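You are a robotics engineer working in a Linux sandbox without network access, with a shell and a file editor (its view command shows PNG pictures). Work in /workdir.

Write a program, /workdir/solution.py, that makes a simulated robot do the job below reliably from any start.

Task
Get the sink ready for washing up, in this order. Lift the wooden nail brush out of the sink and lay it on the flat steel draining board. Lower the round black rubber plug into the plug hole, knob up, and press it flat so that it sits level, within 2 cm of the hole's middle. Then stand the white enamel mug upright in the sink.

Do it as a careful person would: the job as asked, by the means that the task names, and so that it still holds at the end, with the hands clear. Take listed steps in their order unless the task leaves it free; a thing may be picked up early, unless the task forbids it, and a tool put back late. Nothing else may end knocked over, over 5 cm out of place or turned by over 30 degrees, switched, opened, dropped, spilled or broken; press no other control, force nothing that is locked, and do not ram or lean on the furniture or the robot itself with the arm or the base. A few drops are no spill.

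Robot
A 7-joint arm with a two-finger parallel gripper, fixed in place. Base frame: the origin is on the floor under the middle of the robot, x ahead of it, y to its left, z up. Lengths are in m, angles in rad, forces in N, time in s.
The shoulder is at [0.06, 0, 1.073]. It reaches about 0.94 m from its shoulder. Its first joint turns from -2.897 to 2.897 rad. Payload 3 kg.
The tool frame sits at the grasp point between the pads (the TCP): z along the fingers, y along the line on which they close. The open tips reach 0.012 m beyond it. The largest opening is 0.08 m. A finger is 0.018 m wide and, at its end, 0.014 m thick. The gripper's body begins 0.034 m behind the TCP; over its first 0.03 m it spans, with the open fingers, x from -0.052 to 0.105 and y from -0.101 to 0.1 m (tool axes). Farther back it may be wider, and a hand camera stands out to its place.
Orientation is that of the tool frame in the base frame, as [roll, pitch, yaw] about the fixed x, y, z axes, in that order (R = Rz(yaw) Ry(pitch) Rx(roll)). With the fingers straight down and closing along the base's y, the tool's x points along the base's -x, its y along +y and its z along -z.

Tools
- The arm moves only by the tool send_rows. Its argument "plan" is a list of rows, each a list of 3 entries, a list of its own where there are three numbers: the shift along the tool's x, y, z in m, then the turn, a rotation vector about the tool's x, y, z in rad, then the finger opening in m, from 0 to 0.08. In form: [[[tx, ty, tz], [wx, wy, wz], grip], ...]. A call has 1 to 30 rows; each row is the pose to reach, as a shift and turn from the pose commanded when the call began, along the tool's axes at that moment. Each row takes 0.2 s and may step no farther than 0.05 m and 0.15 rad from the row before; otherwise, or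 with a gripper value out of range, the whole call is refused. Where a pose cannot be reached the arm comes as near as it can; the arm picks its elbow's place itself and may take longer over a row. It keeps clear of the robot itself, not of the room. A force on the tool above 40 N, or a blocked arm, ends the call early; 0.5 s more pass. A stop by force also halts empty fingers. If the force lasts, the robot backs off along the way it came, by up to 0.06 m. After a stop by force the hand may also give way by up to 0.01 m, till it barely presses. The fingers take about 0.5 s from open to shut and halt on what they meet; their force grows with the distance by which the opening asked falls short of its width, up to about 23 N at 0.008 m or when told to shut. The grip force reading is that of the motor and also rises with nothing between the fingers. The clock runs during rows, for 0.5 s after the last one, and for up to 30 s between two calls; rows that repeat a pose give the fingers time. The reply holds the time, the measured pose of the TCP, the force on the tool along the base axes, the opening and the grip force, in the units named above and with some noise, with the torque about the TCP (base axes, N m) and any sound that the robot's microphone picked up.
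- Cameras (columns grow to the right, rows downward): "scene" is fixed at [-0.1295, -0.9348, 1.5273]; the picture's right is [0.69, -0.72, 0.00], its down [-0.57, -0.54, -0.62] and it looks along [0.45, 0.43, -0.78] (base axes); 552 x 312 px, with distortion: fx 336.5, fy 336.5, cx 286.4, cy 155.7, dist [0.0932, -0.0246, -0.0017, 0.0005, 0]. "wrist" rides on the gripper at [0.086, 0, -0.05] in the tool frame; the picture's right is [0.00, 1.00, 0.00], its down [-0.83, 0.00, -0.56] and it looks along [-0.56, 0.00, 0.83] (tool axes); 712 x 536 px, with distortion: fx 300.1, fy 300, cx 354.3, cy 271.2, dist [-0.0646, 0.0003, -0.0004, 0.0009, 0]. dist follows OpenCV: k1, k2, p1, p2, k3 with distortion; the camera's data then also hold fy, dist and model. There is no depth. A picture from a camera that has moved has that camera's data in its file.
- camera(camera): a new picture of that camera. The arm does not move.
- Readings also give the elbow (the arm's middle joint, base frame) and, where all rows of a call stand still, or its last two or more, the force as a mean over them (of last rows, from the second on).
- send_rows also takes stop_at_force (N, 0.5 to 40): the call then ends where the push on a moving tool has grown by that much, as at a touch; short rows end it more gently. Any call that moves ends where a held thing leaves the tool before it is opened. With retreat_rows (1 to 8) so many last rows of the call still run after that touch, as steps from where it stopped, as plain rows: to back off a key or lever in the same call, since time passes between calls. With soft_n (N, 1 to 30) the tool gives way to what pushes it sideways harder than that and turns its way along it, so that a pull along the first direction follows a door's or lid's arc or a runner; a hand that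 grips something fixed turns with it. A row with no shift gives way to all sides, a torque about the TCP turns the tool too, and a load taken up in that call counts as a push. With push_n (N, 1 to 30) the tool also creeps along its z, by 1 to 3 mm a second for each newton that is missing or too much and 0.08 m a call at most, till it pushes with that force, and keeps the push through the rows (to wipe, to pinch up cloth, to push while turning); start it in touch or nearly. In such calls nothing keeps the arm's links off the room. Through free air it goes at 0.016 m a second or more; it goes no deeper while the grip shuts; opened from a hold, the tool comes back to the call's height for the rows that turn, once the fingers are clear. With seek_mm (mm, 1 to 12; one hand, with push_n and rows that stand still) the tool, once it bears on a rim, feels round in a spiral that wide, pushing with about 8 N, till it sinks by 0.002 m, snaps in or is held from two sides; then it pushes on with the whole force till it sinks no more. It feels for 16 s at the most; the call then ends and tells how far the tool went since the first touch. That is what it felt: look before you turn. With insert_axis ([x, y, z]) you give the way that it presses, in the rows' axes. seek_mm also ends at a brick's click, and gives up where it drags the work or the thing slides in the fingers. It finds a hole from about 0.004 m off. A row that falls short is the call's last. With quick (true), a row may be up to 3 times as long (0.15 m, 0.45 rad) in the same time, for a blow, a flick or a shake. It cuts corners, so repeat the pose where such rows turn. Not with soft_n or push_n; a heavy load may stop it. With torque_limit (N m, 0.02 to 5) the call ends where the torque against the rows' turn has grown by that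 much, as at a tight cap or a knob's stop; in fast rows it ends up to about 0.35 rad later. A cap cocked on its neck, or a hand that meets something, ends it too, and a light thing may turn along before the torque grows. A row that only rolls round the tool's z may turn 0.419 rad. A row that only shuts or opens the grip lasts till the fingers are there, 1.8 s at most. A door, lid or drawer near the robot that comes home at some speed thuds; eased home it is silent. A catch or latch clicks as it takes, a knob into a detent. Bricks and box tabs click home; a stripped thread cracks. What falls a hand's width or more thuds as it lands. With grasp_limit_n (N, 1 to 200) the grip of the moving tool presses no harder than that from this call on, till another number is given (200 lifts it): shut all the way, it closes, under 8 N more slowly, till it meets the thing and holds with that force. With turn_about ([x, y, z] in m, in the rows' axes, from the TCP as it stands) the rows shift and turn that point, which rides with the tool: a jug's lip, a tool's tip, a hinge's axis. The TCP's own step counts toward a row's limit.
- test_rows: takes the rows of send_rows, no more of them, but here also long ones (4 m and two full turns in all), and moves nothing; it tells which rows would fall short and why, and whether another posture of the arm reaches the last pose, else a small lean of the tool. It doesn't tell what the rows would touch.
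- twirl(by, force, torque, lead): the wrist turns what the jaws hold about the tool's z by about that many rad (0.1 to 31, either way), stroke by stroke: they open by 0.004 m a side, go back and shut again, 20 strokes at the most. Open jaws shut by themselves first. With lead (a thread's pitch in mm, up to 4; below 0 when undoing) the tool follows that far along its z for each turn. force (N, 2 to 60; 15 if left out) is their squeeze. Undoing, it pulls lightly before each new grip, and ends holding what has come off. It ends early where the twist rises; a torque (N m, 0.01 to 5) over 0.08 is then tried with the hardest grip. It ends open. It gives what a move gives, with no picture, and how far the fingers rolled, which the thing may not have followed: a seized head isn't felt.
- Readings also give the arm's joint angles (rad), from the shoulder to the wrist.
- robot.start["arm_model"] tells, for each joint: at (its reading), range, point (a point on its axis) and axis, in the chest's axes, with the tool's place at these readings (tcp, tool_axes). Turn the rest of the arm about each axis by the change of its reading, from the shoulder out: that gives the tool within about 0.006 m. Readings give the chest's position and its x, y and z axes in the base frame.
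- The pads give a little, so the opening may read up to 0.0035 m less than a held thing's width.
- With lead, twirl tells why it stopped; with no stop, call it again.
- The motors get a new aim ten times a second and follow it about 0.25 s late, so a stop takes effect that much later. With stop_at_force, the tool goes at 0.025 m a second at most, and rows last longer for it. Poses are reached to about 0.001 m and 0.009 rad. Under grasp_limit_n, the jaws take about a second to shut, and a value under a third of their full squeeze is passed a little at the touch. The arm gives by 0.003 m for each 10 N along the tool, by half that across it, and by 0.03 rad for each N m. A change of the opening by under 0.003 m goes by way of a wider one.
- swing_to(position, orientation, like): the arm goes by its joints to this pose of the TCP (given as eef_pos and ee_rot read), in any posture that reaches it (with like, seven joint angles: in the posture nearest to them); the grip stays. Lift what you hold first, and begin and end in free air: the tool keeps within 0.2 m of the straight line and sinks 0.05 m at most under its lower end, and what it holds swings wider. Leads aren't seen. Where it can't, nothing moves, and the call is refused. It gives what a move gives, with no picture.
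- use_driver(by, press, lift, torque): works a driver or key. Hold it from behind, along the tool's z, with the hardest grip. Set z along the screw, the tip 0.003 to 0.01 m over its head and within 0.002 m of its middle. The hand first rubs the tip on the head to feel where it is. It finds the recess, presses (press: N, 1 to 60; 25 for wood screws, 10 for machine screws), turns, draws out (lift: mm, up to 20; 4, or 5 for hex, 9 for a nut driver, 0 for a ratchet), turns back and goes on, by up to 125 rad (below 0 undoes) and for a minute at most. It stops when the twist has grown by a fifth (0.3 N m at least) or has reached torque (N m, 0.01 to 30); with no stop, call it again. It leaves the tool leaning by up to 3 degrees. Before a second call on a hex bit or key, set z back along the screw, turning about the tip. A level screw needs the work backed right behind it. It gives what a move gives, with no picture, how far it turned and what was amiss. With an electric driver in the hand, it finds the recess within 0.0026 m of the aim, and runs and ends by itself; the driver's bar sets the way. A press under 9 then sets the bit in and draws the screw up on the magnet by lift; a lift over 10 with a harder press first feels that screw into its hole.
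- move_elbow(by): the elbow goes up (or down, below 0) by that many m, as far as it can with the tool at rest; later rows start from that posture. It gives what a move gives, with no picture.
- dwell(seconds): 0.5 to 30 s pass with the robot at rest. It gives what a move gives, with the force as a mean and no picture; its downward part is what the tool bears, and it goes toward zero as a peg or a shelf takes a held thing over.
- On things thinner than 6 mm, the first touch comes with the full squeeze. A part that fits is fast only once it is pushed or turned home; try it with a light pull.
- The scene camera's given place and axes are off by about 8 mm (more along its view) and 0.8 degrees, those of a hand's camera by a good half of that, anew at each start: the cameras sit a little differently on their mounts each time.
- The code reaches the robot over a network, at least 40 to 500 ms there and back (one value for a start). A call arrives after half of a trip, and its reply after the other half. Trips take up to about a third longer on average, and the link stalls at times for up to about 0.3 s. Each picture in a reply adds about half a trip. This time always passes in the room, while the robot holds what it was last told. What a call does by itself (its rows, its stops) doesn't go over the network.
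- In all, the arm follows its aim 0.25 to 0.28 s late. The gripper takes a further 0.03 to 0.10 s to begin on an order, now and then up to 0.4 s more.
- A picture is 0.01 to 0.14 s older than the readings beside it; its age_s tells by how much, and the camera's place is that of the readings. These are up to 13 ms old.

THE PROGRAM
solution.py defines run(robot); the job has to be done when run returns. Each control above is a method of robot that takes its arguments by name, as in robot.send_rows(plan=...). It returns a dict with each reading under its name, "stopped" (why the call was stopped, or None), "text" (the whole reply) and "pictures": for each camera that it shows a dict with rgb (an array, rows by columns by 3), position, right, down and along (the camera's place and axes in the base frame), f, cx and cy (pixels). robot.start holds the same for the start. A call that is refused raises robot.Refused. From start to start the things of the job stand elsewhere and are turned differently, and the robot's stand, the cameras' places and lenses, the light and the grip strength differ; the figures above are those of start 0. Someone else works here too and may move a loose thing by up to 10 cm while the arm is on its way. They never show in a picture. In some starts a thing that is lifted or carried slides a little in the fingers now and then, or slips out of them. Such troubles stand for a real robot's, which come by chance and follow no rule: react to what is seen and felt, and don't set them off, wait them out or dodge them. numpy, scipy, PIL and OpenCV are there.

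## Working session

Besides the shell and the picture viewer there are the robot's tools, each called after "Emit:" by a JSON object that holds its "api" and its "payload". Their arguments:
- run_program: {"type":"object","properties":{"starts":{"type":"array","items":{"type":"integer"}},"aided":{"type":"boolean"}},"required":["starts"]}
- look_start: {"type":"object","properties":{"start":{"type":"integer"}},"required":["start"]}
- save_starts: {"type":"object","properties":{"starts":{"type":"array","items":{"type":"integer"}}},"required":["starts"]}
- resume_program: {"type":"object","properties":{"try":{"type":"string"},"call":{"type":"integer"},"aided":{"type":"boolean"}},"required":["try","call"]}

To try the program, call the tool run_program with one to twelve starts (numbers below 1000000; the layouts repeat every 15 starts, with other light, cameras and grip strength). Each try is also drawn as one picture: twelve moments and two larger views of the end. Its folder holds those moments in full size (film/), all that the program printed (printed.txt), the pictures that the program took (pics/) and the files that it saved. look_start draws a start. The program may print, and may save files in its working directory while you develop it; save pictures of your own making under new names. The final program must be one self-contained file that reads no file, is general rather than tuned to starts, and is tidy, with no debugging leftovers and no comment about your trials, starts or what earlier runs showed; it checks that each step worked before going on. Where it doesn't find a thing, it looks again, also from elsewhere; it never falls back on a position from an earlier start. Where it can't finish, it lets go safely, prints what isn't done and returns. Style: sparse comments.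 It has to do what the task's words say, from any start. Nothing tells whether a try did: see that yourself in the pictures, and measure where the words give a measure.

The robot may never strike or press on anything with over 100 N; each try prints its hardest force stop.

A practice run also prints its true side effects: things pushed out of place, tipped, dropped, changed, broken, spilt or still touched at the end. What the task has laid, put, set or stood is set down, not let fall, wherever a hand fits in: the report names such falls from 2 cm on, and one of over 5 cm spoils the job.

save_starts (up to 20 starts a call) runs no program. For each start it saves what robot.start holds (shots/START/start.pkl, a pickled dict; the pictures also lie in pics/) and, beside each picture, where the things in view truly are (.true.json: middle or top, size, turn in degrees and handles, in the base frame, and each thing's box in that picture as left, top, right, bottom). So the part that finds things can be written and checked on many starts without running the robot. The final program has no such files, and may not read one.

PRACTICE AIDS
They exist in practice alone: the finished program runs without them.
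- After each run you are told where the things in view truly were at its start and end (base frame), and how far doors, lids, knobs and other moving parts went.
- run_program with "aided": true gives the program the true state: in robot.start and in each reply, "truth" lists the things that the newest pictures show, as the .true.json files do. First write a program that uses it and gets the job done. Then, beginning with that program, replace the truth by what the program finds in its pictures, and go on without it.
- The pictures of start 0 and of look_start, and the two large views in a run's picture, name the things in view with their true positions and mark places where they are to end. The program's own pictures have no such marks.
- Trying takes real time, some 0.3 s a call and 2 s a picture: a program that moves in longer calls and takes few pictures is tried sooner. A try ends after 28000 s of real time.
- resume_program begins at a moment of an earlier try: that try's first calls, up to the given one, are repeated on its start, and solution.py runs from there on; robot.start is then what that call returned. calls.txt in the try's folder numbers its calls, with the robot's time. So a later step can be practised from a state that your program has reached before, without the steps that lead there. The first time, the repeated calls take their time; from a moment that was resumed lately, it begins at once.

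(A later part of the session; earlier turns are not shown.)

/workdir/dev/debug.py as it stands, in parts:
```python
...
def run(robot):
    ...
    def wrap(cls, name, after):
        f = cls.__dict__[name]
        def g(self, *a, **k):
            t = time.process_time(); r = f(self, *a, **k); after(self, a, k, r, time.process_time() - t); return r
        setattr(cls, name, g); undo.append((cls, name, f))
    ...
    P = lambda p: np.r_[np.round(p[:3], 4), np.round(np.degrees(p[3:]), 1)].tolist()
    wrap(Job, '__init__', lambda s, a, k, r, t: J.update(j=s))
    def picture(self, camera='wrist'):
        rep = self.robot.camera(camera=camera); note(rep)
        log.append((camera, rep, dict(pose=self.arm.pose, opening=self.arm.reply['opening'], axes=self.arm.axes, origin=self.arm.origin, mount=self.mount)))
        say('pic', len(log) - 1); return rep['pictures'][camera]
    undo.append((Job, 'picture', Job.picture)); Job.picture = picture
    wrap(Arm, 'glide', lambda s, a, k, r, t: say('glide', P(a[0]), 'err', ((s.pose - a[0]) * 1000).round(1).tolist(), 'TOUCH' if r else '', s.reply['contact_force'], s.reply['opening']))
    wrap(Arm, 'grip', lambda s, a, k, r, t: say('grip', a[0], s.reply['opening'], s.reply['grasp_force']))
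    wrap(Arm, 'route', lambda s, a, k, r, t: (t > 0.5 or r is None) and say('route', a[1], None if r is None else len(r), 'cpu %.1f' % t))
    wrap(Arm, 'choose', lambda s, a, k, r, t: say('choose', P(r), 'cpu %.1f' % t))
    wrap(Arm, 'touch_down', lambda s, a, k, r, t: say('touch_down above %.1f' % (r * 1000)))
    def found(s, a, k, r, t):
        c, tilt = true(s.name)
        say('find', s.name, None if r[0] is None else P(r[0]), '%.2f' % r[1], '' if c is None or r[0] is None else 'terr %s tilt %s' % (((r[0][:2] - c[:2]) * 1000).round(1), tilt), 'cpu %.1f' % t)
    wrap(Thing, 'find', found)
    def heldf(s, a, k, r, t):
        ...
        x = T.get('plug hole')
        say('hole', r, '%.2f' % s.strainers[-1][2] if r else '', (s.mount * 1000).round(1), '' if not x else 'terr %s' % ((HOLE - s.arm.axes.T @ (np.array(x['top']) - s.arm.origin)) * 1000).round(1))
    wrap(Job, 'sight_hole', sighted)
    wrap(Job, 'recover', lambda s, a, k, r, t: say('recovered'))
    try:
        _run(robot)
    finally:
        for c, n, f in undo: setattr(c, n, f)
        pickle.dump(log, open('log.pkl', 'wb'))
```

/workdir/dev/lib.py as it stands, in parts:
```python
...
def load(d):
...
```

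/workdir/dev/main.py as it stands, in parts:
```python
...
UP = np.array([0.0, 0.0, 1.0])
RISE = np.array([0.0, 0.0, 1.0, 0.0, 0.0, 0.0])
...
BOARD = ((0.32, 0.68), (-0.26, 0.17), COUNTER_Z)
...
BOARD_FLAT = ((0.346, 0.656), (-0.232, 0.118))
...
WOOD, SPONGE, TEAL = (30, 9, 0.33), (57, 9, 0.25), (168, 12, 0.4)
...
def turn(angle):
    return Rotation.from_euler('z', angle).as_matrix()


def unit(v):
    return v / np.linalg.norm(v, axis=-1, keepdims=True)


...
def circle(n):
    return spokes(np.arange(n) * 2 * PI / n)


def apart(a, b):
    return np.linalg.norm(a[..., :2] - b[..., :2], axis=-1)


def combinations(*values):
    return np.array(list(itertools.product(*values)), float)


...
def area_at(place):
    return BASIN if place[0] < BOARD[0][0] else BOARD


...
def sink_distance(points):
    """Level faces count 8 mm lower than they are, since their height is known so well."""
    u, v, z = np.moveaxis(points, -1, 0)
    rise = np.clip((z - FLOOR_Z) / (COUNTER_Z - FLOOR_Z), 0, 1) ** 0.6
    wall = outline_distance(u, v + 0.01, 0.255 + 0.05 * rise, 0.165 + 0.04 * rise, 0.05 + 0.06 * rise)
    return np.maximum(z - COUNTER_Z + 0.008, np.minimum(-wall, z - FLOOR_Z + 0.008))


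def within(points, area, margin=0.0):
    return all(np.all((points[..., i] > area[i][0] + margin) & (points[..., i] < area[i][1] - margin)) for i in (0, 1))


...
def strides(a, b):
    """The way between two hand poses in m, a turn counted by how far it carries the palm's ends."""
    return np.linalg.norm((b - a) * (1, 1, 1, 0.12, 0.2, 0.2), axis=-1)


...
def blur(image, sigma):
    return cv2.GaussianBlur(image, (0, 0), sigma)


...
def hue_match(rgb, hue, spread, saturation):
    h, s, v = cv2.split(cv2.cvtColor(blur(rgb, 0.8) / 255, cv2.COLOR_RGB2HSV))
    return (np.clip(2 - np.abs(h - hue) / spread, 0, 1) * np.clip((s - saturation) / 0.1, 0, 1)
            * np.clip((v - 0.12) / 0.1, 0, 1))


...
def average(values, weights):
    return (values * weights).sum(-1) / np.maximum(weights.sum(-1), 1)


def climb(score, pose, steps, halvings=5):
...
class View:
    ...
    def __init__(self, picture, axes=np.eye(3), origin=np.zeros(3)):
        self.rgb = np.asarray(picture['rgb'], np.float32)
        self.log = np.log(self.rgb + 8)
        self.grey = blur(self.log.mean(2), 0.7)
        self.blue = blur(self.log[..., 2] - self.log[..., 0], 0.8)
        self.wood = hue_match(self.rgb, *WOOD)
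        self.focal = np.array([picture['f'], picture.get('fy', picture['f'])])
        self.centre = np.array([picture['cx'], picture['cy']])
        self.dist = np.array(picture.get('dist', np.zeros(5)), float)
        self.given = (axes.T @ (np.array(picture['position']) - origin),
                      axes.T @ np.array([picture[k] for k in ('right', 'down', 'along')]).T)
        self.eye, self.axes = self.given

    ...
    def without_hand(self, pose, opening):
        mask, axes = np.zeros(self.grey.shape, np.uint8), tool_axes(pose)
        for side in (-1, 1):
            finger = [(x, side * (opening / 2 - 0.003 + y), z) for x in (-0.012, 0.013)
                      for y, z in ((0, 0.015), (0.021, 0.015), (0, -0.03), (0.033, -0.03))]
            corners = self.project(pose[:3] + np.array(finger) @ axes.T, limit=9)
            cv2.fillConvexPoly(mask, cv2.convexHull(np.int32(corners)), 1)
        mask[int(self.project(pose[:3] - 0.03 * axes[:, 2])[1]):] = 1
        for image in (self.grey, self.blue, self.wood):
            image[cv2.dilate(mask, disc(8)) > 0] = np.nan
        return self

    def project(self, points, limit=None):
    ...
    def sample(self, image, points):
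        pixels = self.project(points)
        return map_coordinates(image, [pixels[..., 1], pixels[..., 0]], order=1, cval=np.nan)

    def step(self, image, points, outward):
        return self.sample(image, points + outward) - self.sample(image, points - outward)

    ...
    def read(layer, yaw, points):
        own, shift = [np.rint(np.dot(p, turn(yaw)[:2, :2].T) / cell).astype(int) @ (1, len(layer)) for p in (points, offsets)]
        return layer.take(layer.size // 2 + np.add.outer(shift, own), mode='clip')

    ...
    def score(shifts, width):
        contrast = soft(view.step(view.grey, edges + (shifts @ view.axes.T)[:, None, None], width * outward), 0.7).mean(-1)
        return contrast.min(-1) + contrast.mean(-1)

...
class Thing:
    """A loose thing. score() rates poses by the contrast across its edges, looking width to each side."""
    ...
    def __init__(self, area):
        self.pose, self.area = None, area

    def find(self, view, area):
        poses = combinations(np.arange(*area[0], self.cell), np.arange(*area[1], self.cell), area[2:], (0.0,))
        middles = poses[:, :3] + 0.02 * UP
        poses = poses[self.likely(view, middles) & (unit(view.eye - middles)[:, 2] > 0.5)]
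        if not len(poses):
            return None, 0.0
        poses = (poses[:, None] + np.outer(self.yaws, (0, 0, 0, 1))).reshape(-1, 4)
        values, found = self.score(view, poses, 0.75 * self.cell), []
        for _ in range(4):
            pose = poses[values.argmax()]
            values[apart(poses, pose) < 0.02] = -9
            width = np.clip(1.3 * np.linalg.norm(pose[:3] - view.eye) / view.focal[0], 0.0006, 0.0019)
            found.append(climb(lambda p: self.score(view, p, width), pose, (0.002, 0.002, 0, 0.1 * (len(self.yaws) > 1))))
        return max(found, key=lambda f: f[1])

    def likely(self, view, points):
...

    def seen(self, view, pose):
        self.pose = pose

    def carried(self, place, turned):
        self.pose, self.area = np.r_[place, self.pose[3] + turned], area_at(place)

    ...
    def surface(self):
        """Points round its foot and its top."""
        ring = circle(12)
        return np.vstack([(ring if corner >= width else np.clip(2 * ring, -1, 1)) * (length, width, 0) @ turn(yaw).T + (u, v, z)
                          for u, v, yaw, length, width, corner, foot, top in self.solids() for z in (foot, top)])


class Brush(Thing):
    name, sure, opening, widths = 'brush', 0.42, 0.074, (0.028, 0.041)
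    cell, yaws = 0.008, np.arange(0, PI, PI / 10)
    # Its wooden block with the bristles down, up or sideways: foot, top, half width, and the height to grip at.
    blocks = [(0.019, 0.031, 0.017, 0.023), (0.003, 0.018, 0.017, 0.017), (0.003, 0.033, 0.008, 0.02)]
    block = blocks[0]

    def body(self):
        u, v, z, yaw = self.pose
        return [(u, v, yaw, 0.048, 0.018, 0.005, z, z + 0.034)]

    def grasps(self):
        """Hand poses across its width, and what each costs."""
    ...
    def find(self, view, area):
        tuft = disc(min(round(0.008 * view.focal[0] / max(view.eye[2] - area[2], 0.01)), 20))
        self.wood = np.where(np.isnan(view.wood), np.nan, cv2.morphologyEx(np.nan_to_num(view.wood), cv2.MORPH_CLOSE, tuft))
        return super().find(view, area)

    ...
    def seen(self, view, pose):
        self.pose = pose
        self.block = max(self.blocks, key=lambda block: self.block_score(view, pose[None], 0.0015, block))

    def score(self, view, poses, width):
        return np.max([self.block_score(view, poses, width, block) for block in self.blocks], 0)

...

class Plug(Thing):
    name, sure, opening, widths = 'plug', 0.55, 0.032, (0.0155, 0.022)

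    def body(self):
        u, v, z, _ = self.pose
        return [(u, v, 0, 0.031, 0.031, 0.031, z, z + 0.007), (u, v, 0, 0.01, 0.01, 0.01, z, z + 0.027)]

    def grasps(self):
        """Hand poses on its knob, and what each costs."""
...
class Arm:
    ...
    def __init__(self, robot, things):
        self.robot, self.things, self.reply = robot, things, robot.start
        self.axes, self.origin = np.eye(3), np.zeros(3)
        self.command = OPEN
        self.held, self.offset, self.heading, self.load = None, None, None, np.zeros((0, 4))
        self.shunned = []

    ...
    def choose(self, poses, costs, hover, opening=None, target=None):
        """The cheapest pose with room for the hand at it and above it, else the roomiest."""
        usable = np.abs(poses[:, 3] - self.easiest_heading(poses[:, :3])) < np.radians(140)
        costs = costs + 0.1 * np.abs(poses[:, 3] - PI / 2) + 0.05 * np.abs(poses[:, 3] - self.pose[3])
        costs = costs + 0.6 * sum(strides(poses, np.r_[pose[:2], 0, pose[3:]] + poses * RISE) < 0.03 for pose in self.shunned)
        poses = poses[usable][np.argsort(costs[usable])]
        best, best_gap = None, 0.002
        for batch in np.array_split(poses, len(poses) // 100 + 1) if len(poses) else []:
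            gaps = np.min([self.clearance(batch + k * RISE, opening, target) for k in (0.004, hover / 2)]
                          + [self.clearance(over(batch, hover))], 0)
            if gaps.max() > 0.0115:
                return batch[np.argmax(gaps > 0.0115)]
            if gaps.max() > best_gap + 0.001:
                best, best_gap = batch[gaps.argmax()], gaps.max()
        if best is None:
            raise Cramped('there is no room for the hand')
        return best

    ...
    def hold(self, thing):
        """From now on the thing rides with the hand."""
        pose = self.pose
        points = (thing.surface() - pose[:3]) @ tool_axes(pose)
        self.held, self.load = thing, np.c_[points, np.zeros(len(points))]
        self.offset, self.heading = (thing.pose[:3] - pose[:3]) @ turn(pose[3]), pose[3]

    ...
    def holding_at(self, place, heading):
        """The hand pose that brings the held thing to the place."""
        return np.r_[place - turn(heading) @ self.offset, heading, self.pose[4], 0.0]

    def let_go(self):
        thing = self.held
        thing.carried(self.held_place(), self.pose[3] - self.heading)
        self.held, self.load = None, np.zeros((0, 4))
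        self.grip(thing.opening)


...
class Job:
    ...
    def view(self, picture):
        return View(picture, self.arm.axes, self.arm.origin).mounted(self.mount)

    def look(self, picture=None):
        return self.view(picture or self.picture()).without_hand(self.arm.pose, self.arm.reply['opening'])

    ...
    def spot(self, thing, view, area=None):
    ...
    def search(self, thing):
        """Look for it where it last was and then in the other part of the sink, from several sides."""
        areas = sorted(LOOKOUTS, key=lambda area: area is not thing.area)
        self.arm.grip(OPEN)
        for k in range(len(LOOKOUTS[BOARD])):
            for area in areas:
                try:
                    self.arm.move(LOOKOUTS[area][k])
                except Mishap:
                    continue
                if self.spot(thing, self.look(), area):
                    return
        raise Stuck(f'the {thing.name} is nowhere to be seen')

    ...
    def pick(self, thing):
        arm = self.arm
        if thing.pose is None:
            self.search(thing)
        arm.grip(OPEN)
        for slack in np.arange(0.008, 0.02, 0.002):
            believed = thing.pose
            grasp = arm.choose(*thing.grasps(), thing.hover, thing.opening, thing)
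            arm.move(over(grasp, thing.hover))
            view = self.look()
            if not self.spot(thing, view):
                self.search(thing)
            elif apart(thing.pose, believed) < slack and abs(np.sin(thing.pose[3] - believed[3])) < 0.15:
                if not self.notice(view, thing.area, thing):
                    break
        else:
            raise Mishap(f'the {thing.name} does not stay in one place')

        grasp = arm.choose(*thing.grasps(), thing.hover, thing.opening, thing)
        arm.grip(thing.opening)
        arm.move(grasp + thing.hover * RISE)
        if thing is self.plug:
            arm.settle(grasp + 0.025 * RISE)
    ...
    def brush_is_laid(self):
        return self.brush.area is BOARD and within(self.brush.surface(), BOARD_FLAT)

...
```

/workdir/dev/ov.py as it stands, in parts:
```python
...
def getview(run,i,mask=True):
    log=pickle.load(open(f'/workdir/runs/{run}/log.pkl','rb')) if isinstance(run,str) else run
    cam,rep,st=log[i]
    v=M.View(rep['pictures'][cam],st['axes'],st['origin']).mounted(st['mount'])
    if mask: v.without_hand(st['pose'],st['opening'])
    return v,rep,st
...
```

View /tmp/m.png

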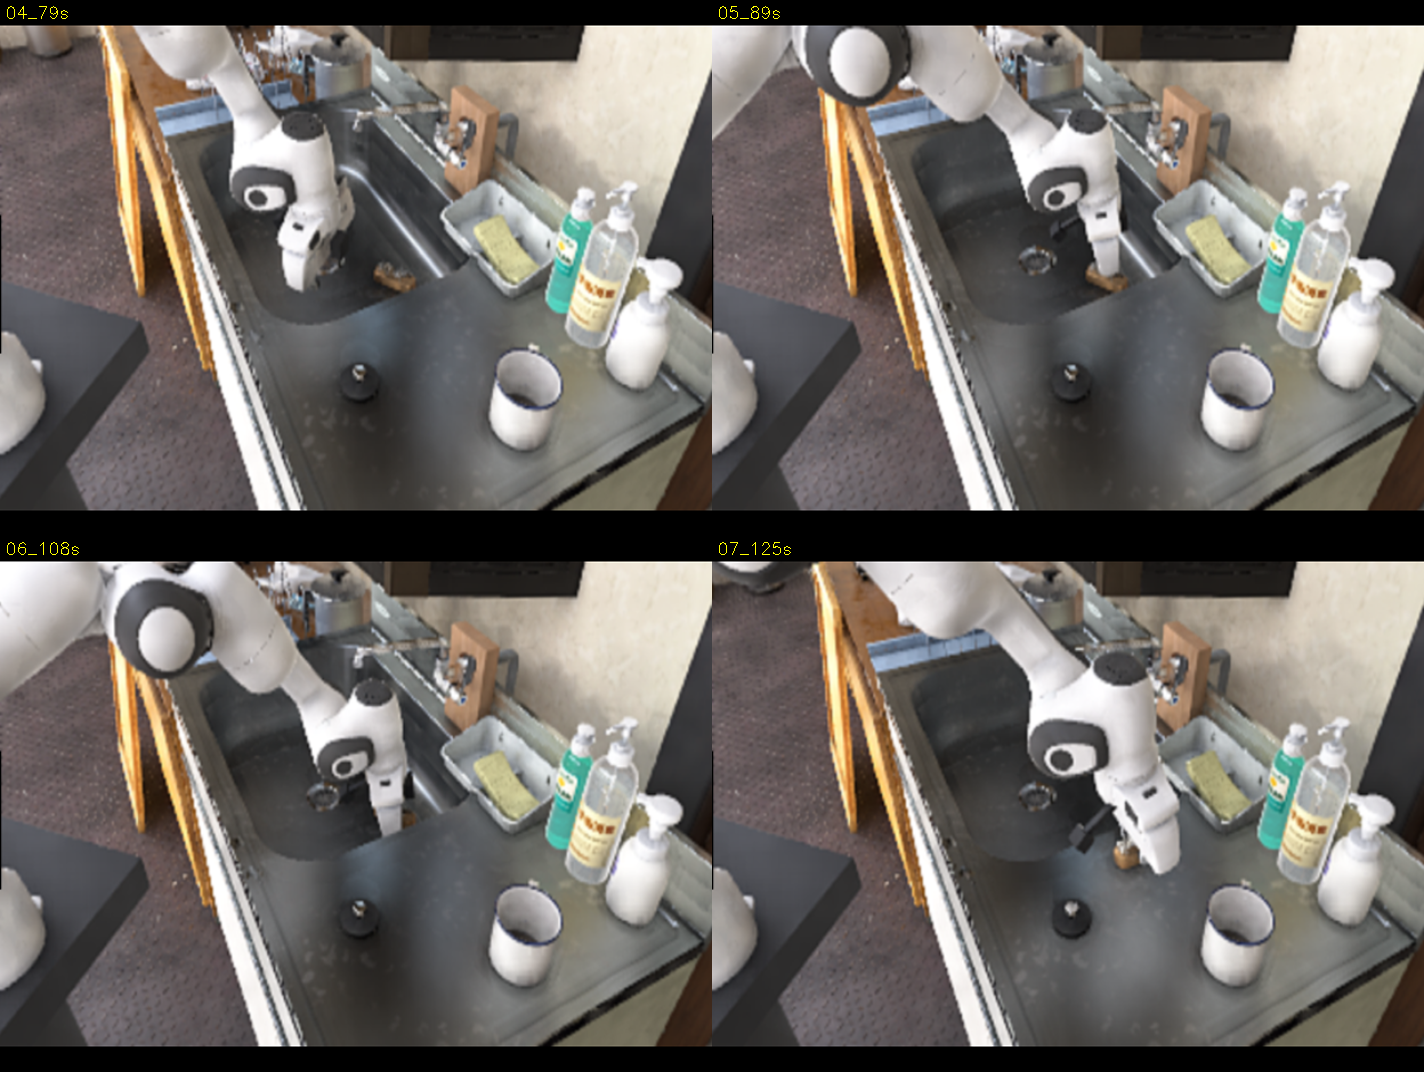

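```bash
cd /workdir && cat > dev/o6.py <<'E'
import sys,pickle,numpy as np,cv2
sys.path.insert(0,'/workdir/dev')
import main as M, ov
run=sys.argv[1]; ids=list(map(int,sys.argv[2:]))
log=pickle.load(open(f'/workdir/runs/{run}/log.pkl','rb'))
tiles=[]
for i in ids:
    v,rep,st=ov.getview(log,i)
    c,x=ov.tr(rep,st,'nail brush')
    b=M.Brush(M.BASIN); area=M.area_at(c)
    pose,sc=b.find(v,area); b.seen(v,pose)
    im=np.uint8(v.rgb).copy(); w=np.uint8(np.nan_to_num(b.wood)*255)[...,None].repeat(3,2)
    for z in b.block[:2]:
        pts=pose[:3]+np.array([(-.0465,-1,0),(.0465,-1,0),(.0465,1,0),(-.0465,1,0)])*(1,b.block[2],0)@M.turn(pose[3]).T+z*M.UP
        for t in (im,w): cv2.polylines(t,[np.int32(v.project(pts,9))],True,(0,255,0),1)
    p=v.project(c,9).astype(int); x0=np.clip(p[0]-140,0,712-280); y0=np.clip(p[1]-140,0,536-280)
    print(i,pose.round(3),round(sc,2),b.blocks.index(b.block),((pose[:2]-c[:2])*1000).round(1),x['tilt'])
    tiles.append(np.vstack([im[y0:y0+280,x0:x0+280],w[y0:y0+280,x0:x0+280]]))
cv2.imwrite('/tmp/m.png',np.hstack(tiles)[...,::-1])
E
python3 dev/o6.py 010_start43 8 9 10 11 13 14
```

```text
8 [0.129 0.066 0.64  0.597] 0.49 2 [ -6.3 -34. ] 180
9 [0.135 0.093 0.64  0.391] 0.45 1 [-0.2 -7.5] 180
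10 [0.132 0.097 0.64  0.585] 0.54 1 [-3.5 -3.2] 180
11 [0.138 0.097 0.64  0.642] 0.54 1 [ 3.  -3.6] 180
13 [0.135 0.101 0.64  0.647] 0.57 1 [-0.2  0.9] 180
14 [0.139 0.094 0.64  0.497] 0.5 1 [ 3.6 -6.7] 180
```

View /tmp/m.png

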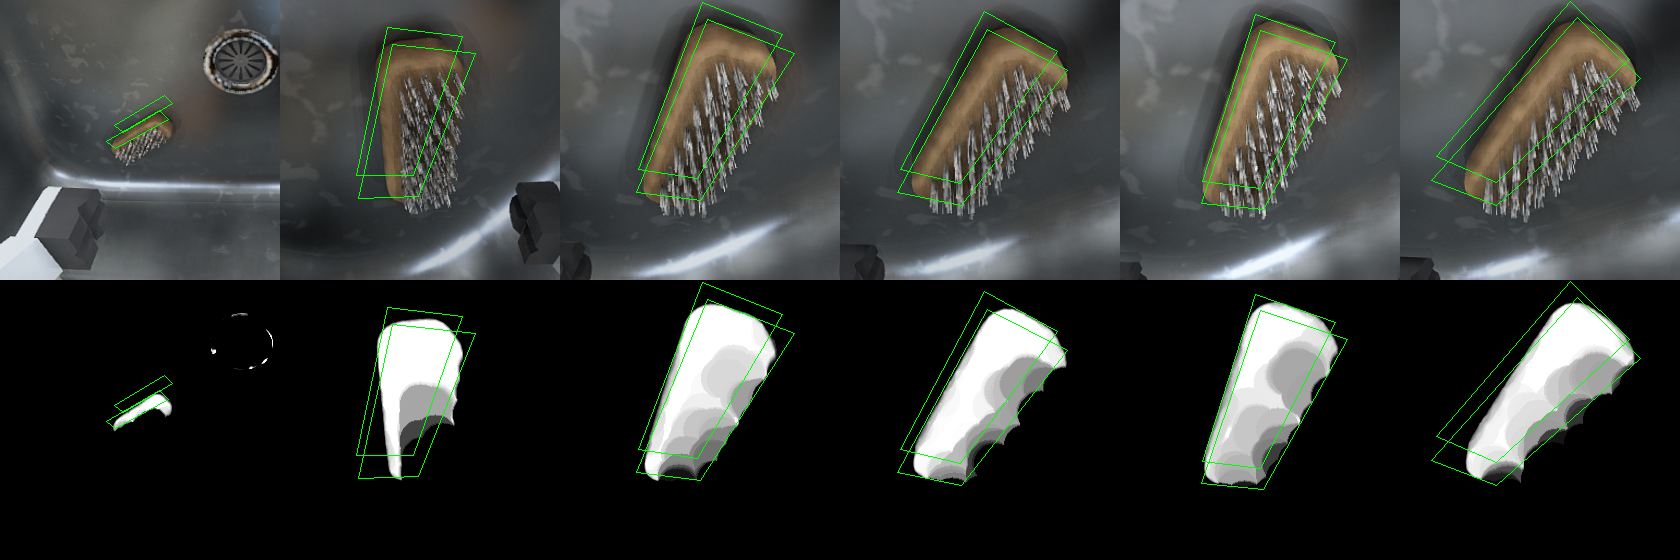

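```bash
cd /workdir && cat dev/t7.py; cat > dev/t8.py <<'E'
import sys,pickle,numpy as np,cv2,glob,os
sys.path.insert(0,'/workdir/dev')
import main as M, ov
rows=[]
cache='/tmp/brush_views.pkl'
if not os.path.exists(cache):
    out=[]
    for run in sorted(glob.glob('/workdir/runs/010_*'))+['/workdir/runs/'+r for r in '009_start31 009_start36 008_start14 009_start27 009_start29 009_start33 008_start17 008_start24'.split()]:
        log=pickle.load(open(run+'/log.pkl','rb')); seen=[]
        for i,(cam,rep,st) in enumerate(log):
            if cam!='wrist' or i<3: continue
            c,x=ov.tr(rep,st,'nail brush')
            if c is None or min(abs(c[2]-.657),abs(c[2]-.811))>.006: continue
            key=np.r_[st['pose'],c]
            if any(np.abs(key-k).max()<.01 for k in seen): continue
            seen.append(key); out.append((run[-11:],i,log[i]))
    pickle.dump(out,open(cache,'wb'))
data=pickle.load(open(cache,'rb'))
def evaluate(B,verbose=False):
    res={}
    for run,i,e in data:
        v,rep,st=ov.getview([e],0); c,x=ov.tr(rep,st,'nail brush')
        p=v.project(c+M.circle(6)*.04)
        if not np.isfinite(v.sample(v.grey,c+M.circle(6)*.04)).all() or M.unit(v.eye-c)[2]<.55: continue
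        if c[2]<.7 and v.eye[0]>.35: continue
        b=B(M.BASIN); pose,sc=b.find(v,M.area_at(c))
        att={0:0,180:1}.get(int(round(x['tilt']/45)*45),2)
        if pose is None: res.setdefault(att,[]).append((99,0,0,np.linalg.norm(v.eye-c))); continue
        b.seen(v,pose); err=M.apart(pose,c)*1000
        res.setdefault(att,[]).append((err,sc,b.blocks.index(b.block)==att,np.linalg.norm(v.eye-c)))
        if verbose and (err>5 or sc<.5): print(run,i,x['tilt'],'err %.1f sc %.2f'%(err,sc),b.blocks.index(b.block),'d %.2f'%np.linalg.norm(v.eye-c))
    for att,r in sorted(res.items()):
        r=np.array(r)
        for name,m in (('near',r[:,3]<.19),('far',r[:,3]>=.19)):
            if m.any(): print(att,name,m.sum(),'err med/p90/max',np.percentile(r[m,0],[50,90,100]).round(1),'score min/p10/med',np.percentile(r[m,1],[0,10,50]).round(2),'att ok',r[m,2].mean().round(2))
if __name__=='__main__':
    print(len(data)); evaluate(M.Brush,True)
E
time python3 dev/t8.py
```

```text
from t3 import *
import glob,time
for run in sys.argv[1:]:
    L=pickle.load(open(f'/workdir/runs/{run}/log.pkl','rb'))
    for i in range(3,min(len(L),int(__import__('os').environ.get('N',18)))):
        v,rep,st=getview(L,i);c,x=tr(rep,st,'nail brush')
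        if st['opening']<0.06: continue
        for area in (BASIN,BOARD):
            b=Brush(area);t=time.time();p,s=b.find(v,area)
            if p is None: continue
            b.seen(v,p);here=c is not None and area_at(c) is area
            if here:
                yaw=np.radians(x['yaw'])-bearing(st['axes'][:,0]);e=(p[:3]-c)@turn(yaw)
                print(run,i,'tilt',x['tilt'],'block',b.blocks.index(b.block),'%.2f'%s,(e[:2]*1000).round(1),round((np.degrees(p[3]-yaw)+90)%180-90),'z %.2f'%st['pose'][2],'%.1fs'%(time.time()-t))
            elif s>0.2: print(run,i,'FALSE %.2f'%s,p.round(3),b.blocks.index(b.block))
218
010_start41 3 0 err 6.5 sc 0.73 2 d 0.35
010_start41 8 180 err 10.5 sc 0.75 0 d 0.35
010_start42 3 0 err 11.1 sc 0.72 2 d 0.36
010_start42 25 180 err 5.7 sc 0.74 0 d 0.32
010_start43 8 180 err 34.6 sc 0.49 2 d 0.43
010_start43 9 180 err 7.5 sc 0.45 1 d 0.15
010_start43 12 180 err 6.4 sc 0.45 1 d 0.14
010_start43 14 180 err 7.6 sc 0.50 1 d 0.13
010_start43 16 180 err 12.8 sc 0.32 1 d 0.13
010_start43 17 180 err 32.3 sc 0.51 2 d 0.39
010_start43 24 180 err 33.4 sc 0.55 2 d 0.39
010_start43 26 180 err 8.6 sc 0.47 0 d 0.28
010_start45 9 90 err 10.0 sc 0.77 2 d 0.34
010_start45 10 90 err 9.9 sc 0.77 2 d 0.13
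010_start45 12 90 err 9.1 sc 0.77 2 d 0.13
010_start45 16 90 err 9.3 sc 0.86 2 d 0.39
010_start45 18 90 err 10.7 sc 0.88 2 d 0.27
010_start45 20 90 err 14.4 sc 0.74 0 d 0.37
010_start45 22 90 err 11.5 sc 0.82 2 d 0.27
009_start31 7 180 err 6.9 sc 0.78 0 d 0.33
009_start31 10 180 err 5.5 sc 0.75 1 d 0.14
009_start31 16 180 err 5.6 sc 0.64 1 d 0.14
009_start31 64 180 err 5.7 sc 0.68 1 d 0.14
009_start36 8 180 err 9.7 sc 0.73 0 d 0.34
008_start17 4 0 err 6.7 sc 0.77 0 d 0.23
008_start24 4 0 err 5.2 sc 0.81 0 d 0.22
0 near 22 err med/p90/max [1.5 2.8 4.7] score min/p10/med [0.7  0.75 0.8 ] att ok 1.0
0 far 52 err med/p90/max [ 1.7  4.3 11.1] score min/p10/med [0.67 0.73 0.77] att ok 0.96
1 near 27 err med/p90/max [ 1.7  6.8 12.8] score min/p10/med [0.32 0.48 0.68] att ok 1.0
1 far 16 err med/p90/max [ 4.4 32.9 34.6] score min/p10/med [0.47 0.5  0.75] att ok 0.5
2 near 2 err med/p90/max [9.5 9.8 9.9] score min/p10/med [0.77 0.77 0.77] att ok 1.0
2 far 5 err med/p90/max [10.7 13.3 14.4] score min/p10/med [0.74 0.76 0.82] att ok 0.8
real	1m18.113s
user	1m13.796s
sys	0m3.770s
```

```bash
cd /workdir && cat > dev/o7.py <<'E'
from t8 import *
want=[('010_start43',8),('010_start43',9),('010_start43',16),('010_start41',8),('009_start31',10),('010_start45',10),('010_start41',3)]
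tiles=[]
for run,i,e in data:
    if (run,i) not in want: continue
    v,rep,st=ov.getview([e],0); c,x=ov.tr(rep,st,'nail brush')
    g=v.log.mean(2)
    fur=np.sqrt(M.blur((M.blur(g,.7)-M.blur(g,2))**2,2))
    p=v.project(c,9).astype(int); x0=np.clip(p[0]-120,0,712-240); y0=np.clip(p[1]-120,0,536-240)
    crop=lambda a: np.uint8(np.clip(np.nan_to_num(a if a.ndim==3 else a[...,None].repeat(3,2)),0,255))[y0:y0+240,x0:x0+240]
    tiles.append(np.vstack([crop(v.rgb),crop(fur*1500),crop(v.wood*255)]))
cv2.imwrite('/tmp/m.png',np.hstack(tiles)[...,::-1])
E
cd dev && python3 o7.py
```

```text
(no output)
```

View /tmp/m.png

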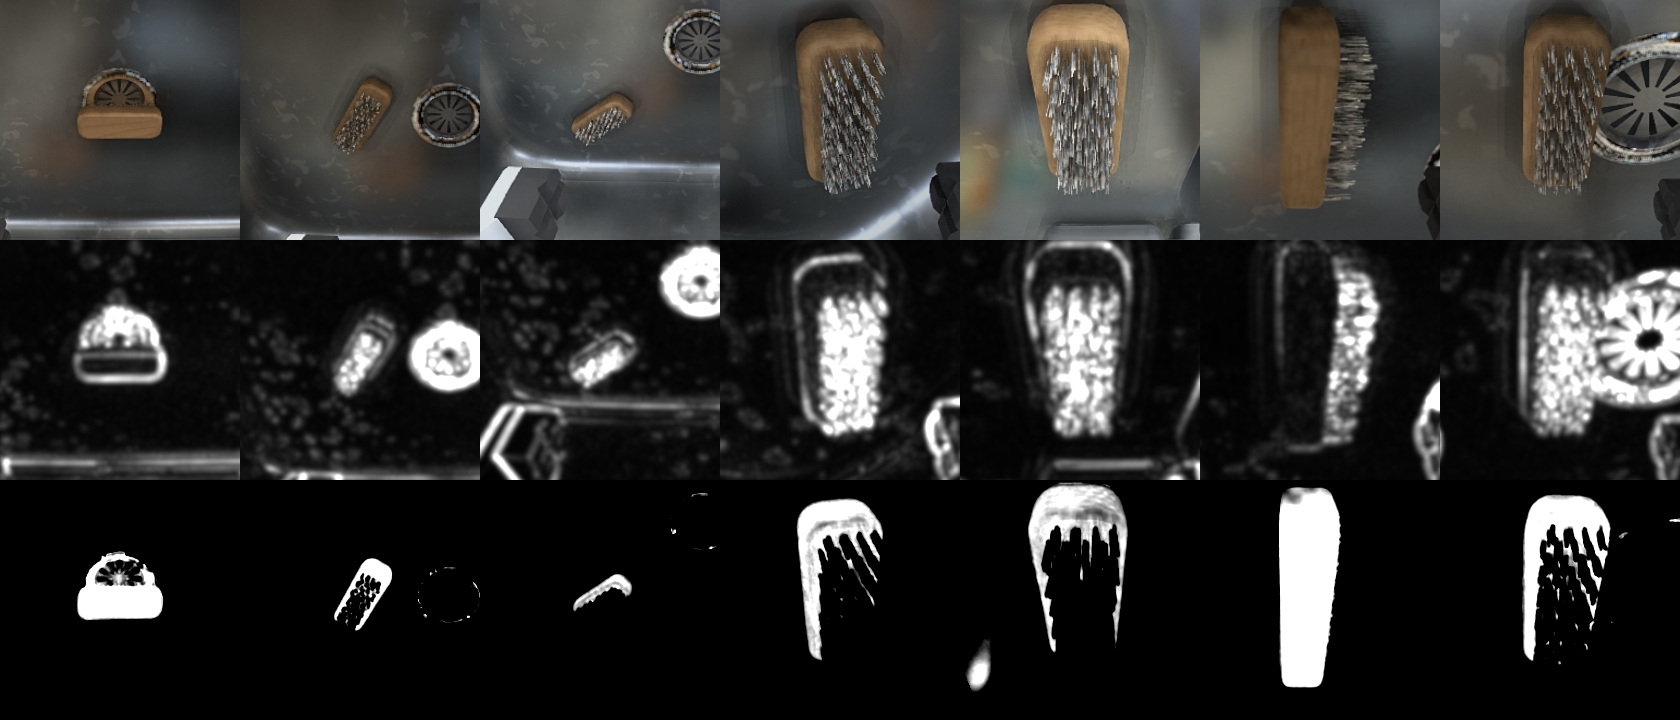

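```bash
cd /workdir/dev && cat > t9.py <<'E'
from t8 import *
from main import *
class B2(M.Brush):
    blocks = [(0.019, 0.031, 0.017, 0.023), (0.003, 0.028, 0.016, 0.017), (0.003, 0.033, 0.008, 0.02)]
    def find(self, view, area):
        grain = np.sqrt(blur((view.grey - blur(view.grey, 2)) ** 2, 2))
        self.tufts = np.clip(grain / 0.04 - 0.7, 0, 1)
        self.whole = np.fmax(view.wood, self.tufts)
        return M.Thing.find(self, view, area)
    def likely(self, view, points):
        return (view.sample(view.wood, points[:, None] + 0.014 * circle(8) - 0.01 * UP) > 0.3).any(-1)
    def block_score(self, view, poses, width, block):
        foot, top, half, _ = block
        outline = np.r_[combinations(np.linspace(-0.036, 0.036, 7), (-1, 1), (0,)),
                        combinations((-0.0465, 0.0465), np.linspace(-0.5, 0.5, 4), (0,))]
        normals = np.sign(outline) * (np.abs(outline) > (0.04, 0.9, 0))
        outline = outline * (1, half, 0)
        axes = Rotation.from_rotvec(poses[:, 3:] * UP).as_matrix().swapaxes(1, 2)
        out, edge = normals @ axes, poses[:, None, :3] + outline @ axes
        near = ((view.eye - edge) * out).sum(-1) > 0
        edge = edge + UP * np.where(near, foot, top)[..., None]
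        back = poses[:, None, :3] + outline * (0.7, 0.3, 0) @ axes + (top + 0.002) * UP
        steps = sum(np.nan_to_num(-view.step(view.wood, edge, w * out)) for w in (width, 0.006))
        if block is not self.blocks[1]:
            return (0.35 * steps + 0.3 * np.nan_to_num(view.sample(view.wood, back))).mean(-1)
        far = sum(np.nan_to_num(-view.step(self.whole, edge, w * out)) for w in (width, 0.006))
        base = edge + UP * np.where(near, 0, 0.014 - top)[..., None]
        rim = sum(np.nan_to_num(-view.step(view.wood, base, w * out)) for w in (width, 0.006))
        return (0.35 * np.maximum(rim, far * ~near) + 0.3 * np.nan_to_num(view.sample(self.tufts, back))).mean(-1)
if __name__=='__main__': evaluate(B2,True)
E
time python3 t9.py
```

```text
010_start41 17 180 err 5.6 sc 0.82 1 d 0.26
010_start43 8 180 err 28.6 sc 0.60 1 d 0.43
010_start45 9 90 err 10.4 sc 0.77 2 d 0.34
010_start45 10 90 err 10.0 sc 0.77 2 d 0.13
010_start45 12 90 err 6.0 sc 0.81 2 d 0.13
010_start45 16 90 err 8.4 sc 0.85 2 d 0.39
010_start45 18 90 err 10.8 sc 0.87 2 d 0.27
010_start45 20 90 err 14.8 sc 0.75 0 d 0.37
010_start45 22 90 err 11.3 sc 0.81 2 d 0.27
008_start17 4 0 err 6.2 sc 0.82 0 d 0.23
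0 near 22 err med/p90/max [1.5 2.9 4.7] score min/p10/med [0.7  0.78 0.81] att ok 1.0
0 far 52 err med/p90/max [1.8 3.5 6.2] score min/p10/med [0.67 0.74 0.81] att ok 1.0
1 near 27 err med/p90/max [2.2 3.9 4.5] score min/p10/med [0.69 0.71 0.73] att ok 1.0
1 far 16 err med/p90/max [ 2.6  5.  28.6] score min/p10/med [0.6  0.7  0.76] att ok 1.0
2 near 2 err med/p90/max [ 8.   9.6 10. ] score min/p10/med [0.77 0.77 0.79] att ok 1.0
2 far 5 err med/p90/max [10.8 13.4 14.8] score min/p10/med [0.75 0.76 0.81] att ok 0.8
real	1m52.320s
user	1m48.274s
sys	0m2.065s
```

```bash
cd /workdir/dev && cp main.py main_v2.py && python3 - <<'E'
s=open('main.py').read()
def rep(a,b,n=1):
    global s
    assert s.count(a)==n,(a,s.count(a)); s=s.replace(a,b)
rep("""        self.wood = hue_match(self.rgb, *WOOD)
""","""        self.wood = hue_match(self.rgb, *WOOD)
        self.tufts = np.clip(np.sqrt(blur((self.grey - blur(self.grey, 2)) ** 2, 2)) / 0.04 - 0.7, 0, 1)
""")
rep("(self.grey, self.blue, self.wood):","(self.grey, self.blue, self.wood, self.tufts):")
a=s.index("    def find(self, view, area):\n        tuft ="); b=s.index("    def seen(self, view, pose):\n        self.pose = pose\n        self.block")
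s=s[:a]+"""    def likely(self, view, points):
        return (view.sample(view.wood, points[:, None] + 0.014 * circle(8) - 0.01 * UP) > 0.3).any(-1)

"""+s[b:]
a=s.index("        outline = outline * (1, half, 0)\n"); b=s.index("class Plug(")
s=s[:a]+"""        axes = Rotation.from_rotvec(poses[:, 3:] * UP).as_matrix().swapaxes(1, 2)
        rim, back = [poses[:, None, :3] + outline * scale @ axes for scale in ((1, half, 0), (0.7, 0.3 * half, 0))]
        out = normals @ axes
        near = ((view.eye - rim) * out).sum(-1) > 0

        def falls(image, height):
            return sum(np.nan_to_num(-view.step(image, rim + height * UP, w * out)) for w in (width, 0.006))

        edges = falls(view.wood, np.where(near, foot, top)[..., None])
        if block is self.blocks[1]:
            edges, face = np.maximum(edges, falls(view.tufts, 0.028) * ~near), view.sample(view.tufts, back + 0.03 * UP)
        else:
            face = view.sample(view.wood, back + (top + 0.002) * UP)
        return (0.35 * edges + 0.3 * np.nan_to_num(face)).mean(-1)


"""+s[b:]
rep("(0.003, 0.018, 0.017, 0.017)","(0.003, 0.014, 0.016, 0.017)")
open('main.py','w').write(s)
E
cat > t10.py <<'E'
from t8 import *
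import time
n=0;fs=[]
for run,i,e in data[::2]:
    v,rep,st=ov.getview([e],0); c,x=ov.tr(rep,st,'nail brush')
    other=M.BOARD if c[2]<.7 else M.BASIN
    t=time.time(); pose,sc=M.Brush(other).find(v,other)
    fs.append(sc)
    if sc>.35: print(run,i,'FALSE %.2f'%sc,pose.round(3),c.round(2),'%.1f s'%(time.time()-t))
print(np.percentile(fs,[50,90,99,100]))
E
(python3 t8.py > /tmp/a.txt &  python3 t10.py; wait; cat /tmp/a.txt)
```

```text
010_start40 7 FALSE 0.47 [ 0.321 -0.144  0.794  0.081] [ 0.19 -0.09  0.66] 0.5 s
010_start41 13 FALSE 0.58 [ 0.182 -0.122  0.64  -0.019] [ 0.45 -0.15  0.81] 0.8 s
010_start41 21 FALSE 0.50 [0.047 0.006 0.64  2.871] [ 0.45 -0.15  0.81] 0.9 s
010_start42 16 FALSE 0.45 [-0.029 -0.06   0.64   0.038] [ 0.61 -0.15  0.81] 0.5 s
010_start42 18 FALSE 0.42 [-0.014 -0.038  0.64   2.047] [ 0.61 -0.15  0.81] 0.6 s
010_start43 17 FALSE 0.50 [ 0.039 -0.029  0.64   1.058] [0.38 0.02 0.81] 0.8 s
010_start43 19 FALSE 0.46 [-0.022 -0.027  0.64   1.294] [0.38 0.02 0.81] 0.5 s
010_start43 24 FALSE 0.69 [0.248 0.108 0.64  1.627] [0.38 0.02 0.81] 0.5 s
010_start43 26 FALSE 0.49 [ 0.046  0.006  0.64  -0.275] [0.38 0.02 0.81] 0.8 s
010_start45 20 FALSE 0.61 [0.254 0.156 0.64  1.552] [0.41 0.01 0.81] 0.5 s
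009_start36 21 FALSE 0.39 [ 0.035 -0.064  0.64   2.143] [ 0.61 -0.13  0.81] 0.7 s
009_start36 23 FALSE 0.37 [ 0.008 -0.056  0.64   1.5  ] [ 0.61 -0.13  0.81] 0.4 s
009_start36 25 FALSE 0.36 [ 0.008 -0.042  0.64   1.677] [ 0.61 -0.13  0.81] 0.5 s
009_start36 30 FALSE 0.55 [ 0.015 -0.015  0.64   1.169] [ 0.61 -0.13  0.81] 1.4 s
008_start14 12 FALSE 0.36 [ 0.012 -0.056  0.64   1.583] [0.51 0.03 0.81] 0.6 s
008_start14 14 FALSE 0.38 [ 0.004 -0.014  0.64   0.477] [0.51 0.03 0.81] 0.7 s
008_start14 16 FALSE 0.42 [ 0.032 -0.023  0.64   2.557] [0.51 0.03 0.81] 0.7 s
008_start14 19 FALSE 0.49 [ 0.019 -0.049  0.64   2.585] [0.51 0.03 0.81] 0.9 s
009_start27 11 FALSE 0.44 [ 0.01  -0.034  0.64   1.2  ] [ 0.61 -0.15  0.81] 0.6 s
009_start27 15 FALSE 0.51 [ 0.    -0.016  0.64  -0.161] [ 0.61 -0.15  0.81] 1.0 s
009_start29 10 FALSE 0.38 [ 0.02 -0.06  0.64  2.21] [ 0.55 -0.03  0.81] 0.6 s
009_start29 12 FALSE 0.35 [-0.008 -0.013  0.64   2.809] [ 0.55 -0.03  0.81] 0.5 s
009_start29 14 FALSE 0.42 [ 0.031 -0.022  0.64   2.52 ] [ 0.55 -0.03  0.81] 0.6 s
009_start33 11 FALSE 0.40 [ 0.023 -0.018  0.64   1.357] [ 0.57 -0.15  0.81] 0.5 s
009_start33 15 FALSE 0.45 [-0.    -0.005  0.64  -0.147] [ 0.57 -0.15  0.81] 0.6 s
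008_start17 10 FALSE 0.37 [ 0.013 -0.059  0.64   1.575] [0.39 0.01 0.81] 0.5 s
008_start17 12 FALSE 0.36 [ 0.009 -0.043  0.64   1.602] [0.39 0.01 0.81] 0.4 s
008_start24 11 FALSE 0.37 [ 0.008 -0.043  0.64   1.269] [ 0.55 -0.05  0.81] 0.4 s
[0.         0.45275825 0.60686519 0.687015  ]
218
010_start41 17 180 err 5.4 sc 0.78 1 d 0.26
010_start45 9 90 err 10.4 sc 0.77 2 d 0.34
010_start45 10 90 err 10.0 sc 0.77 2 d 0.13
010_start45 12 90 err 6.0 sc 0.81 2 d 0.13
010_start45 16 90 err 8.4 sc 0.85 2 d 0.39
010_start45 18 90 err 10.8 sc 0.87 2 d 0.27
010_start45 20 90 err 14.8 sc 0.75 0 d 0.37
010_start45 22 90 err 11.3 sc 0.81 2 d 0.27
009_start31 14 180 err 5.0 sc 0.69 1 d 0.14
009_start36 8 180 err 6.2 sc 0.74 1 d 0.34
008_start17 4 0 err 6.2 sc 0.82 0 d 0.23
0 near 22 err med/p90/max [1.5 2.9 4.7] score min/p10/med [0.7  0.78 0.81] att ok 1.0
0 far 52 err med/p90/max [1.8 3.5 6.2] score min/p10/med [0.67 0.74 0.81] att ok 1.0
1 near 27 err med/p90/max [2.4 4.  5. ] score min/p10/med [0.67 0.69 0.73] att ok 1.0
1 far 16 err med/p90/max [2.6 4.9 6.2] score min/p10/med [0.68 0.71 0.77] att ok 1.0
2 near 2 err med/p90/max [ 8.   9.6 10. ] score min/p10/med [0.77 0.77 0.79] att ok 1.0
2 far 5 err med/p90/max [10.8 13.4 14.8] score min/p10/med [0.75 0.76 0.81] att ok 0.8
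```

```bash
cd /workdir/dev && python3 - <<'E'
s=open('main.py').read()
def rep(a,b,n=1):
    global s
    assert s.count(a)==n,(a,s.count(a)); s=s.replace(a,b)
rep("""            edges, face = np.maximum(edges, falls(view.tufts, 0.028) * ~near), view.sample(view.tufts, back + 0.03 * UP)
""","""            on_wood = np.clip(average(edges, near) - 0.3, 0, 1)[:, None]
            edges = np.maximum(edges, on_wood * falls(view.tufts, 0.028) * ~near)
            face = on_wood * view.sample(view.tufts, back + 0.03 * UP)
""")
rep("'brush', 0.42, 0.074","'brush', 0.5, 0.074")
rep("""        self.pose, self.area = None, area

    def find(self, view, area):""","""        self.pose, self.area, self.ghosts = None, area, []

    def find(self, view, area):""")
rep("""        poses = poses[self.likely(view, middles) & (unit(view.eye - middles)[:, 2] > 0.5)]
""","""        in_sight = sink_distance(np.linspace(middles, view.eye, 12)).min(0) > 0
        poses = poses[self.likely(view, middles) & in_sight & (unit(view.eye - middles)[:, 2] > 0.5)]
""")
rep("values, found = self.score(view, poses, 0.75 * self.cell), []","values, found = self.rating(view, poses, 0.75 * self.cell), []")
rep("found.append(climb(lambda p: self.score(view, p, width), pose, (0.002, 0.002, 0, 0.1 * (len(self.yaws) > 1))))\n        return max(found, key=lambda f: f[1])\n",
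"""found.append(climb(lambda p: self.rating(view, p, width), pose, (0.002, 0.002, 0, 0.1 * (len(self.yaws) > 1))))
        return max(found, key=lambda f: f[1])

    def rating(self, view, poses, width):
        \"\"\"The score, lowered at ghosts: places where a close look has shown nothing.\"\"\"
        return self.score(view, poses, width) * 0.8 ** sum(apart(poses, ghost) < 0.03 for ghost in self.ghosts)
""")
rep("self.pose, self.area = np.r_[place, self.pose[3] + turned], area_at(place)","self.pose, self.area, self.ghosts = np.r_[place, self.pose[3] + turned], area_at(place), []")
rep("""                if self.spot(thing, self.look(), area):
                    return
        raise Stuck""","""                view = self.look()
                if self.spot(thing, view, max(areas, key=lambda area: thing.find(view, area)[1])):
                    return
        raise Stuck""")
rep("""            if not self.spot(thing, view):
                self.search(thing)
            elif apart""","""            if not self.spot(thing, view):
                thing.ghosts.append(believed)
                arm.shunned.append(grasp)
                self.search(thing)
            elif apart""")
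rep("self.held, self.offset, self.heading, self.load = None, None, None, np.zeros((0, 4))","self.held, self.offset, self.taken, self.load = None, None, None, np.zeros((0, 4))")
rep("self.offset, self.heading = (thing.pose[:3] - pose[:3]) @ turn(pose[3]), pose[3]","self.offset, self.taken = (thing.pose[:3] - pose[:3]) @ turn(pose[3]), pose")
rep("heading, self.pose[4], 0.0]","heading, self.taken[4], 0.0]")
rep("self.pose[3] - self.heading)","self.pose[3] - self.taken[3])")
rep("""        costs = costs + 0.6 * sum(strides(poses, np.r_[pose[:2], 0, pose[3:]] + poses * RISE) < 0.03 for pose in self.shunned)
""","""        costs = costs + 0.6 * sum(strides(poses * (1 - RISE), pose * (1 - RISE)) < 0.03 for pose in self.shunned)
""")
open('main.py','w').write(s)

d=open('debug.py').read()
d=d.replace("""    wrap(Arm, 'grip',""","""    joints = []
    wrap(Arm, 'send', lambda s, a, k, r, t: joints.append((s.reply['time_s'], s.pose, s.reply['joint angles'], s.reply['elbow'], s.axes, s.origin, s.reply['chest position'])))
    wrap(Arm, 'grip',""")
d=d.replace("""        pickle.dump(log,""","""        pickle.dump(joints, open('joints.pkl', 'wb'))
        pickle.dump(log,""")
open('debug.py','w').write(d)
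E
(python3 t8.py > /tmp/a.txt &  python3 t10.py; wait; cat /tmp/a.txt)
```

```text
010_start40 7 FALSE 0.47 [ 0.321 -0.144  0.794  0.081] [ 0.19 -0.09  0.66] 0.6 s
[0.         0.08648999 0.17736807 0.47103664]
218
010_start41 17 180 err 5.4 sc 0.78 1 d 0.26
010_start42 20 180 err 25.0 sc 0.64 2 d 0.20
010_start42 25 180 err 21.6 sc 0.65 2 d 0.32
010_start45 9 90 err 10.4 sc 0.77 2 d 0.34
010_start45 10 90 err 10.0 sc 0.77 2 d 0.13
010_start45 12 90 err 6.0 sc 0.81 2 d 0.13
010_start45 16 90 err 8.4 sc 0.85 2 d 0.39
010_start45 18 90 err 10.8 sc 0.87 2 d 0.27
010_start45 20 90 err 14.8 sc 0.75 0 d 0.37
010_start45 22 90 err 11.3 sc 0.81 2 d 0.27
009_start36 8 180 err 6.3 sc 0.73 1 d 0.34
008_start17 4 0 err 6.2 sc 0.82 0 d 0.23
0 near 22 err med/p90/max [1.5 2.9 4.7] score min/p10/med [0.7  0.78 0.81] att ok 1.0
0 far 52 err med/p90/max [1.8 3.5 6.2] score min/p10/med [0.67 0.74 0.81] att ok 1.0
1 near 27 err med/p90/max [2.1 3.  3.9] score min/p10/med [0.64 0.67 0.73] att ok 1.0
1 far 16 err med/p90/max [ 2.8 13.9 25. ] score min/p10/med [0.64 0.68 0.77] att ok 0.88
2 near 2 err med/p90/max [ 8.   9.6 10. ] score min/p10/med [0.77 0.77 0.79] att ok 1.0
2 far 5 err med/p90/max [10.8 13.4 14.8] score min/p10/med [0.75 0.76 0.81] att ok 0.8
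```

```bash
cd /workdir && python3 - <<'E'
s=open('dev/main.py').read()
a="return self.brush.area is BOARD and within(self.brush.surface(), BOARD_FLAT)"
assert a in s
s=s.replace(a,"return within(self.brush.pose, BOARD_FLAT, 0.01)")
open('dev/main.py','w').write(s)
E
cat dev/main.py dev/debug.py > solution.py
```

```text
(no output)
```

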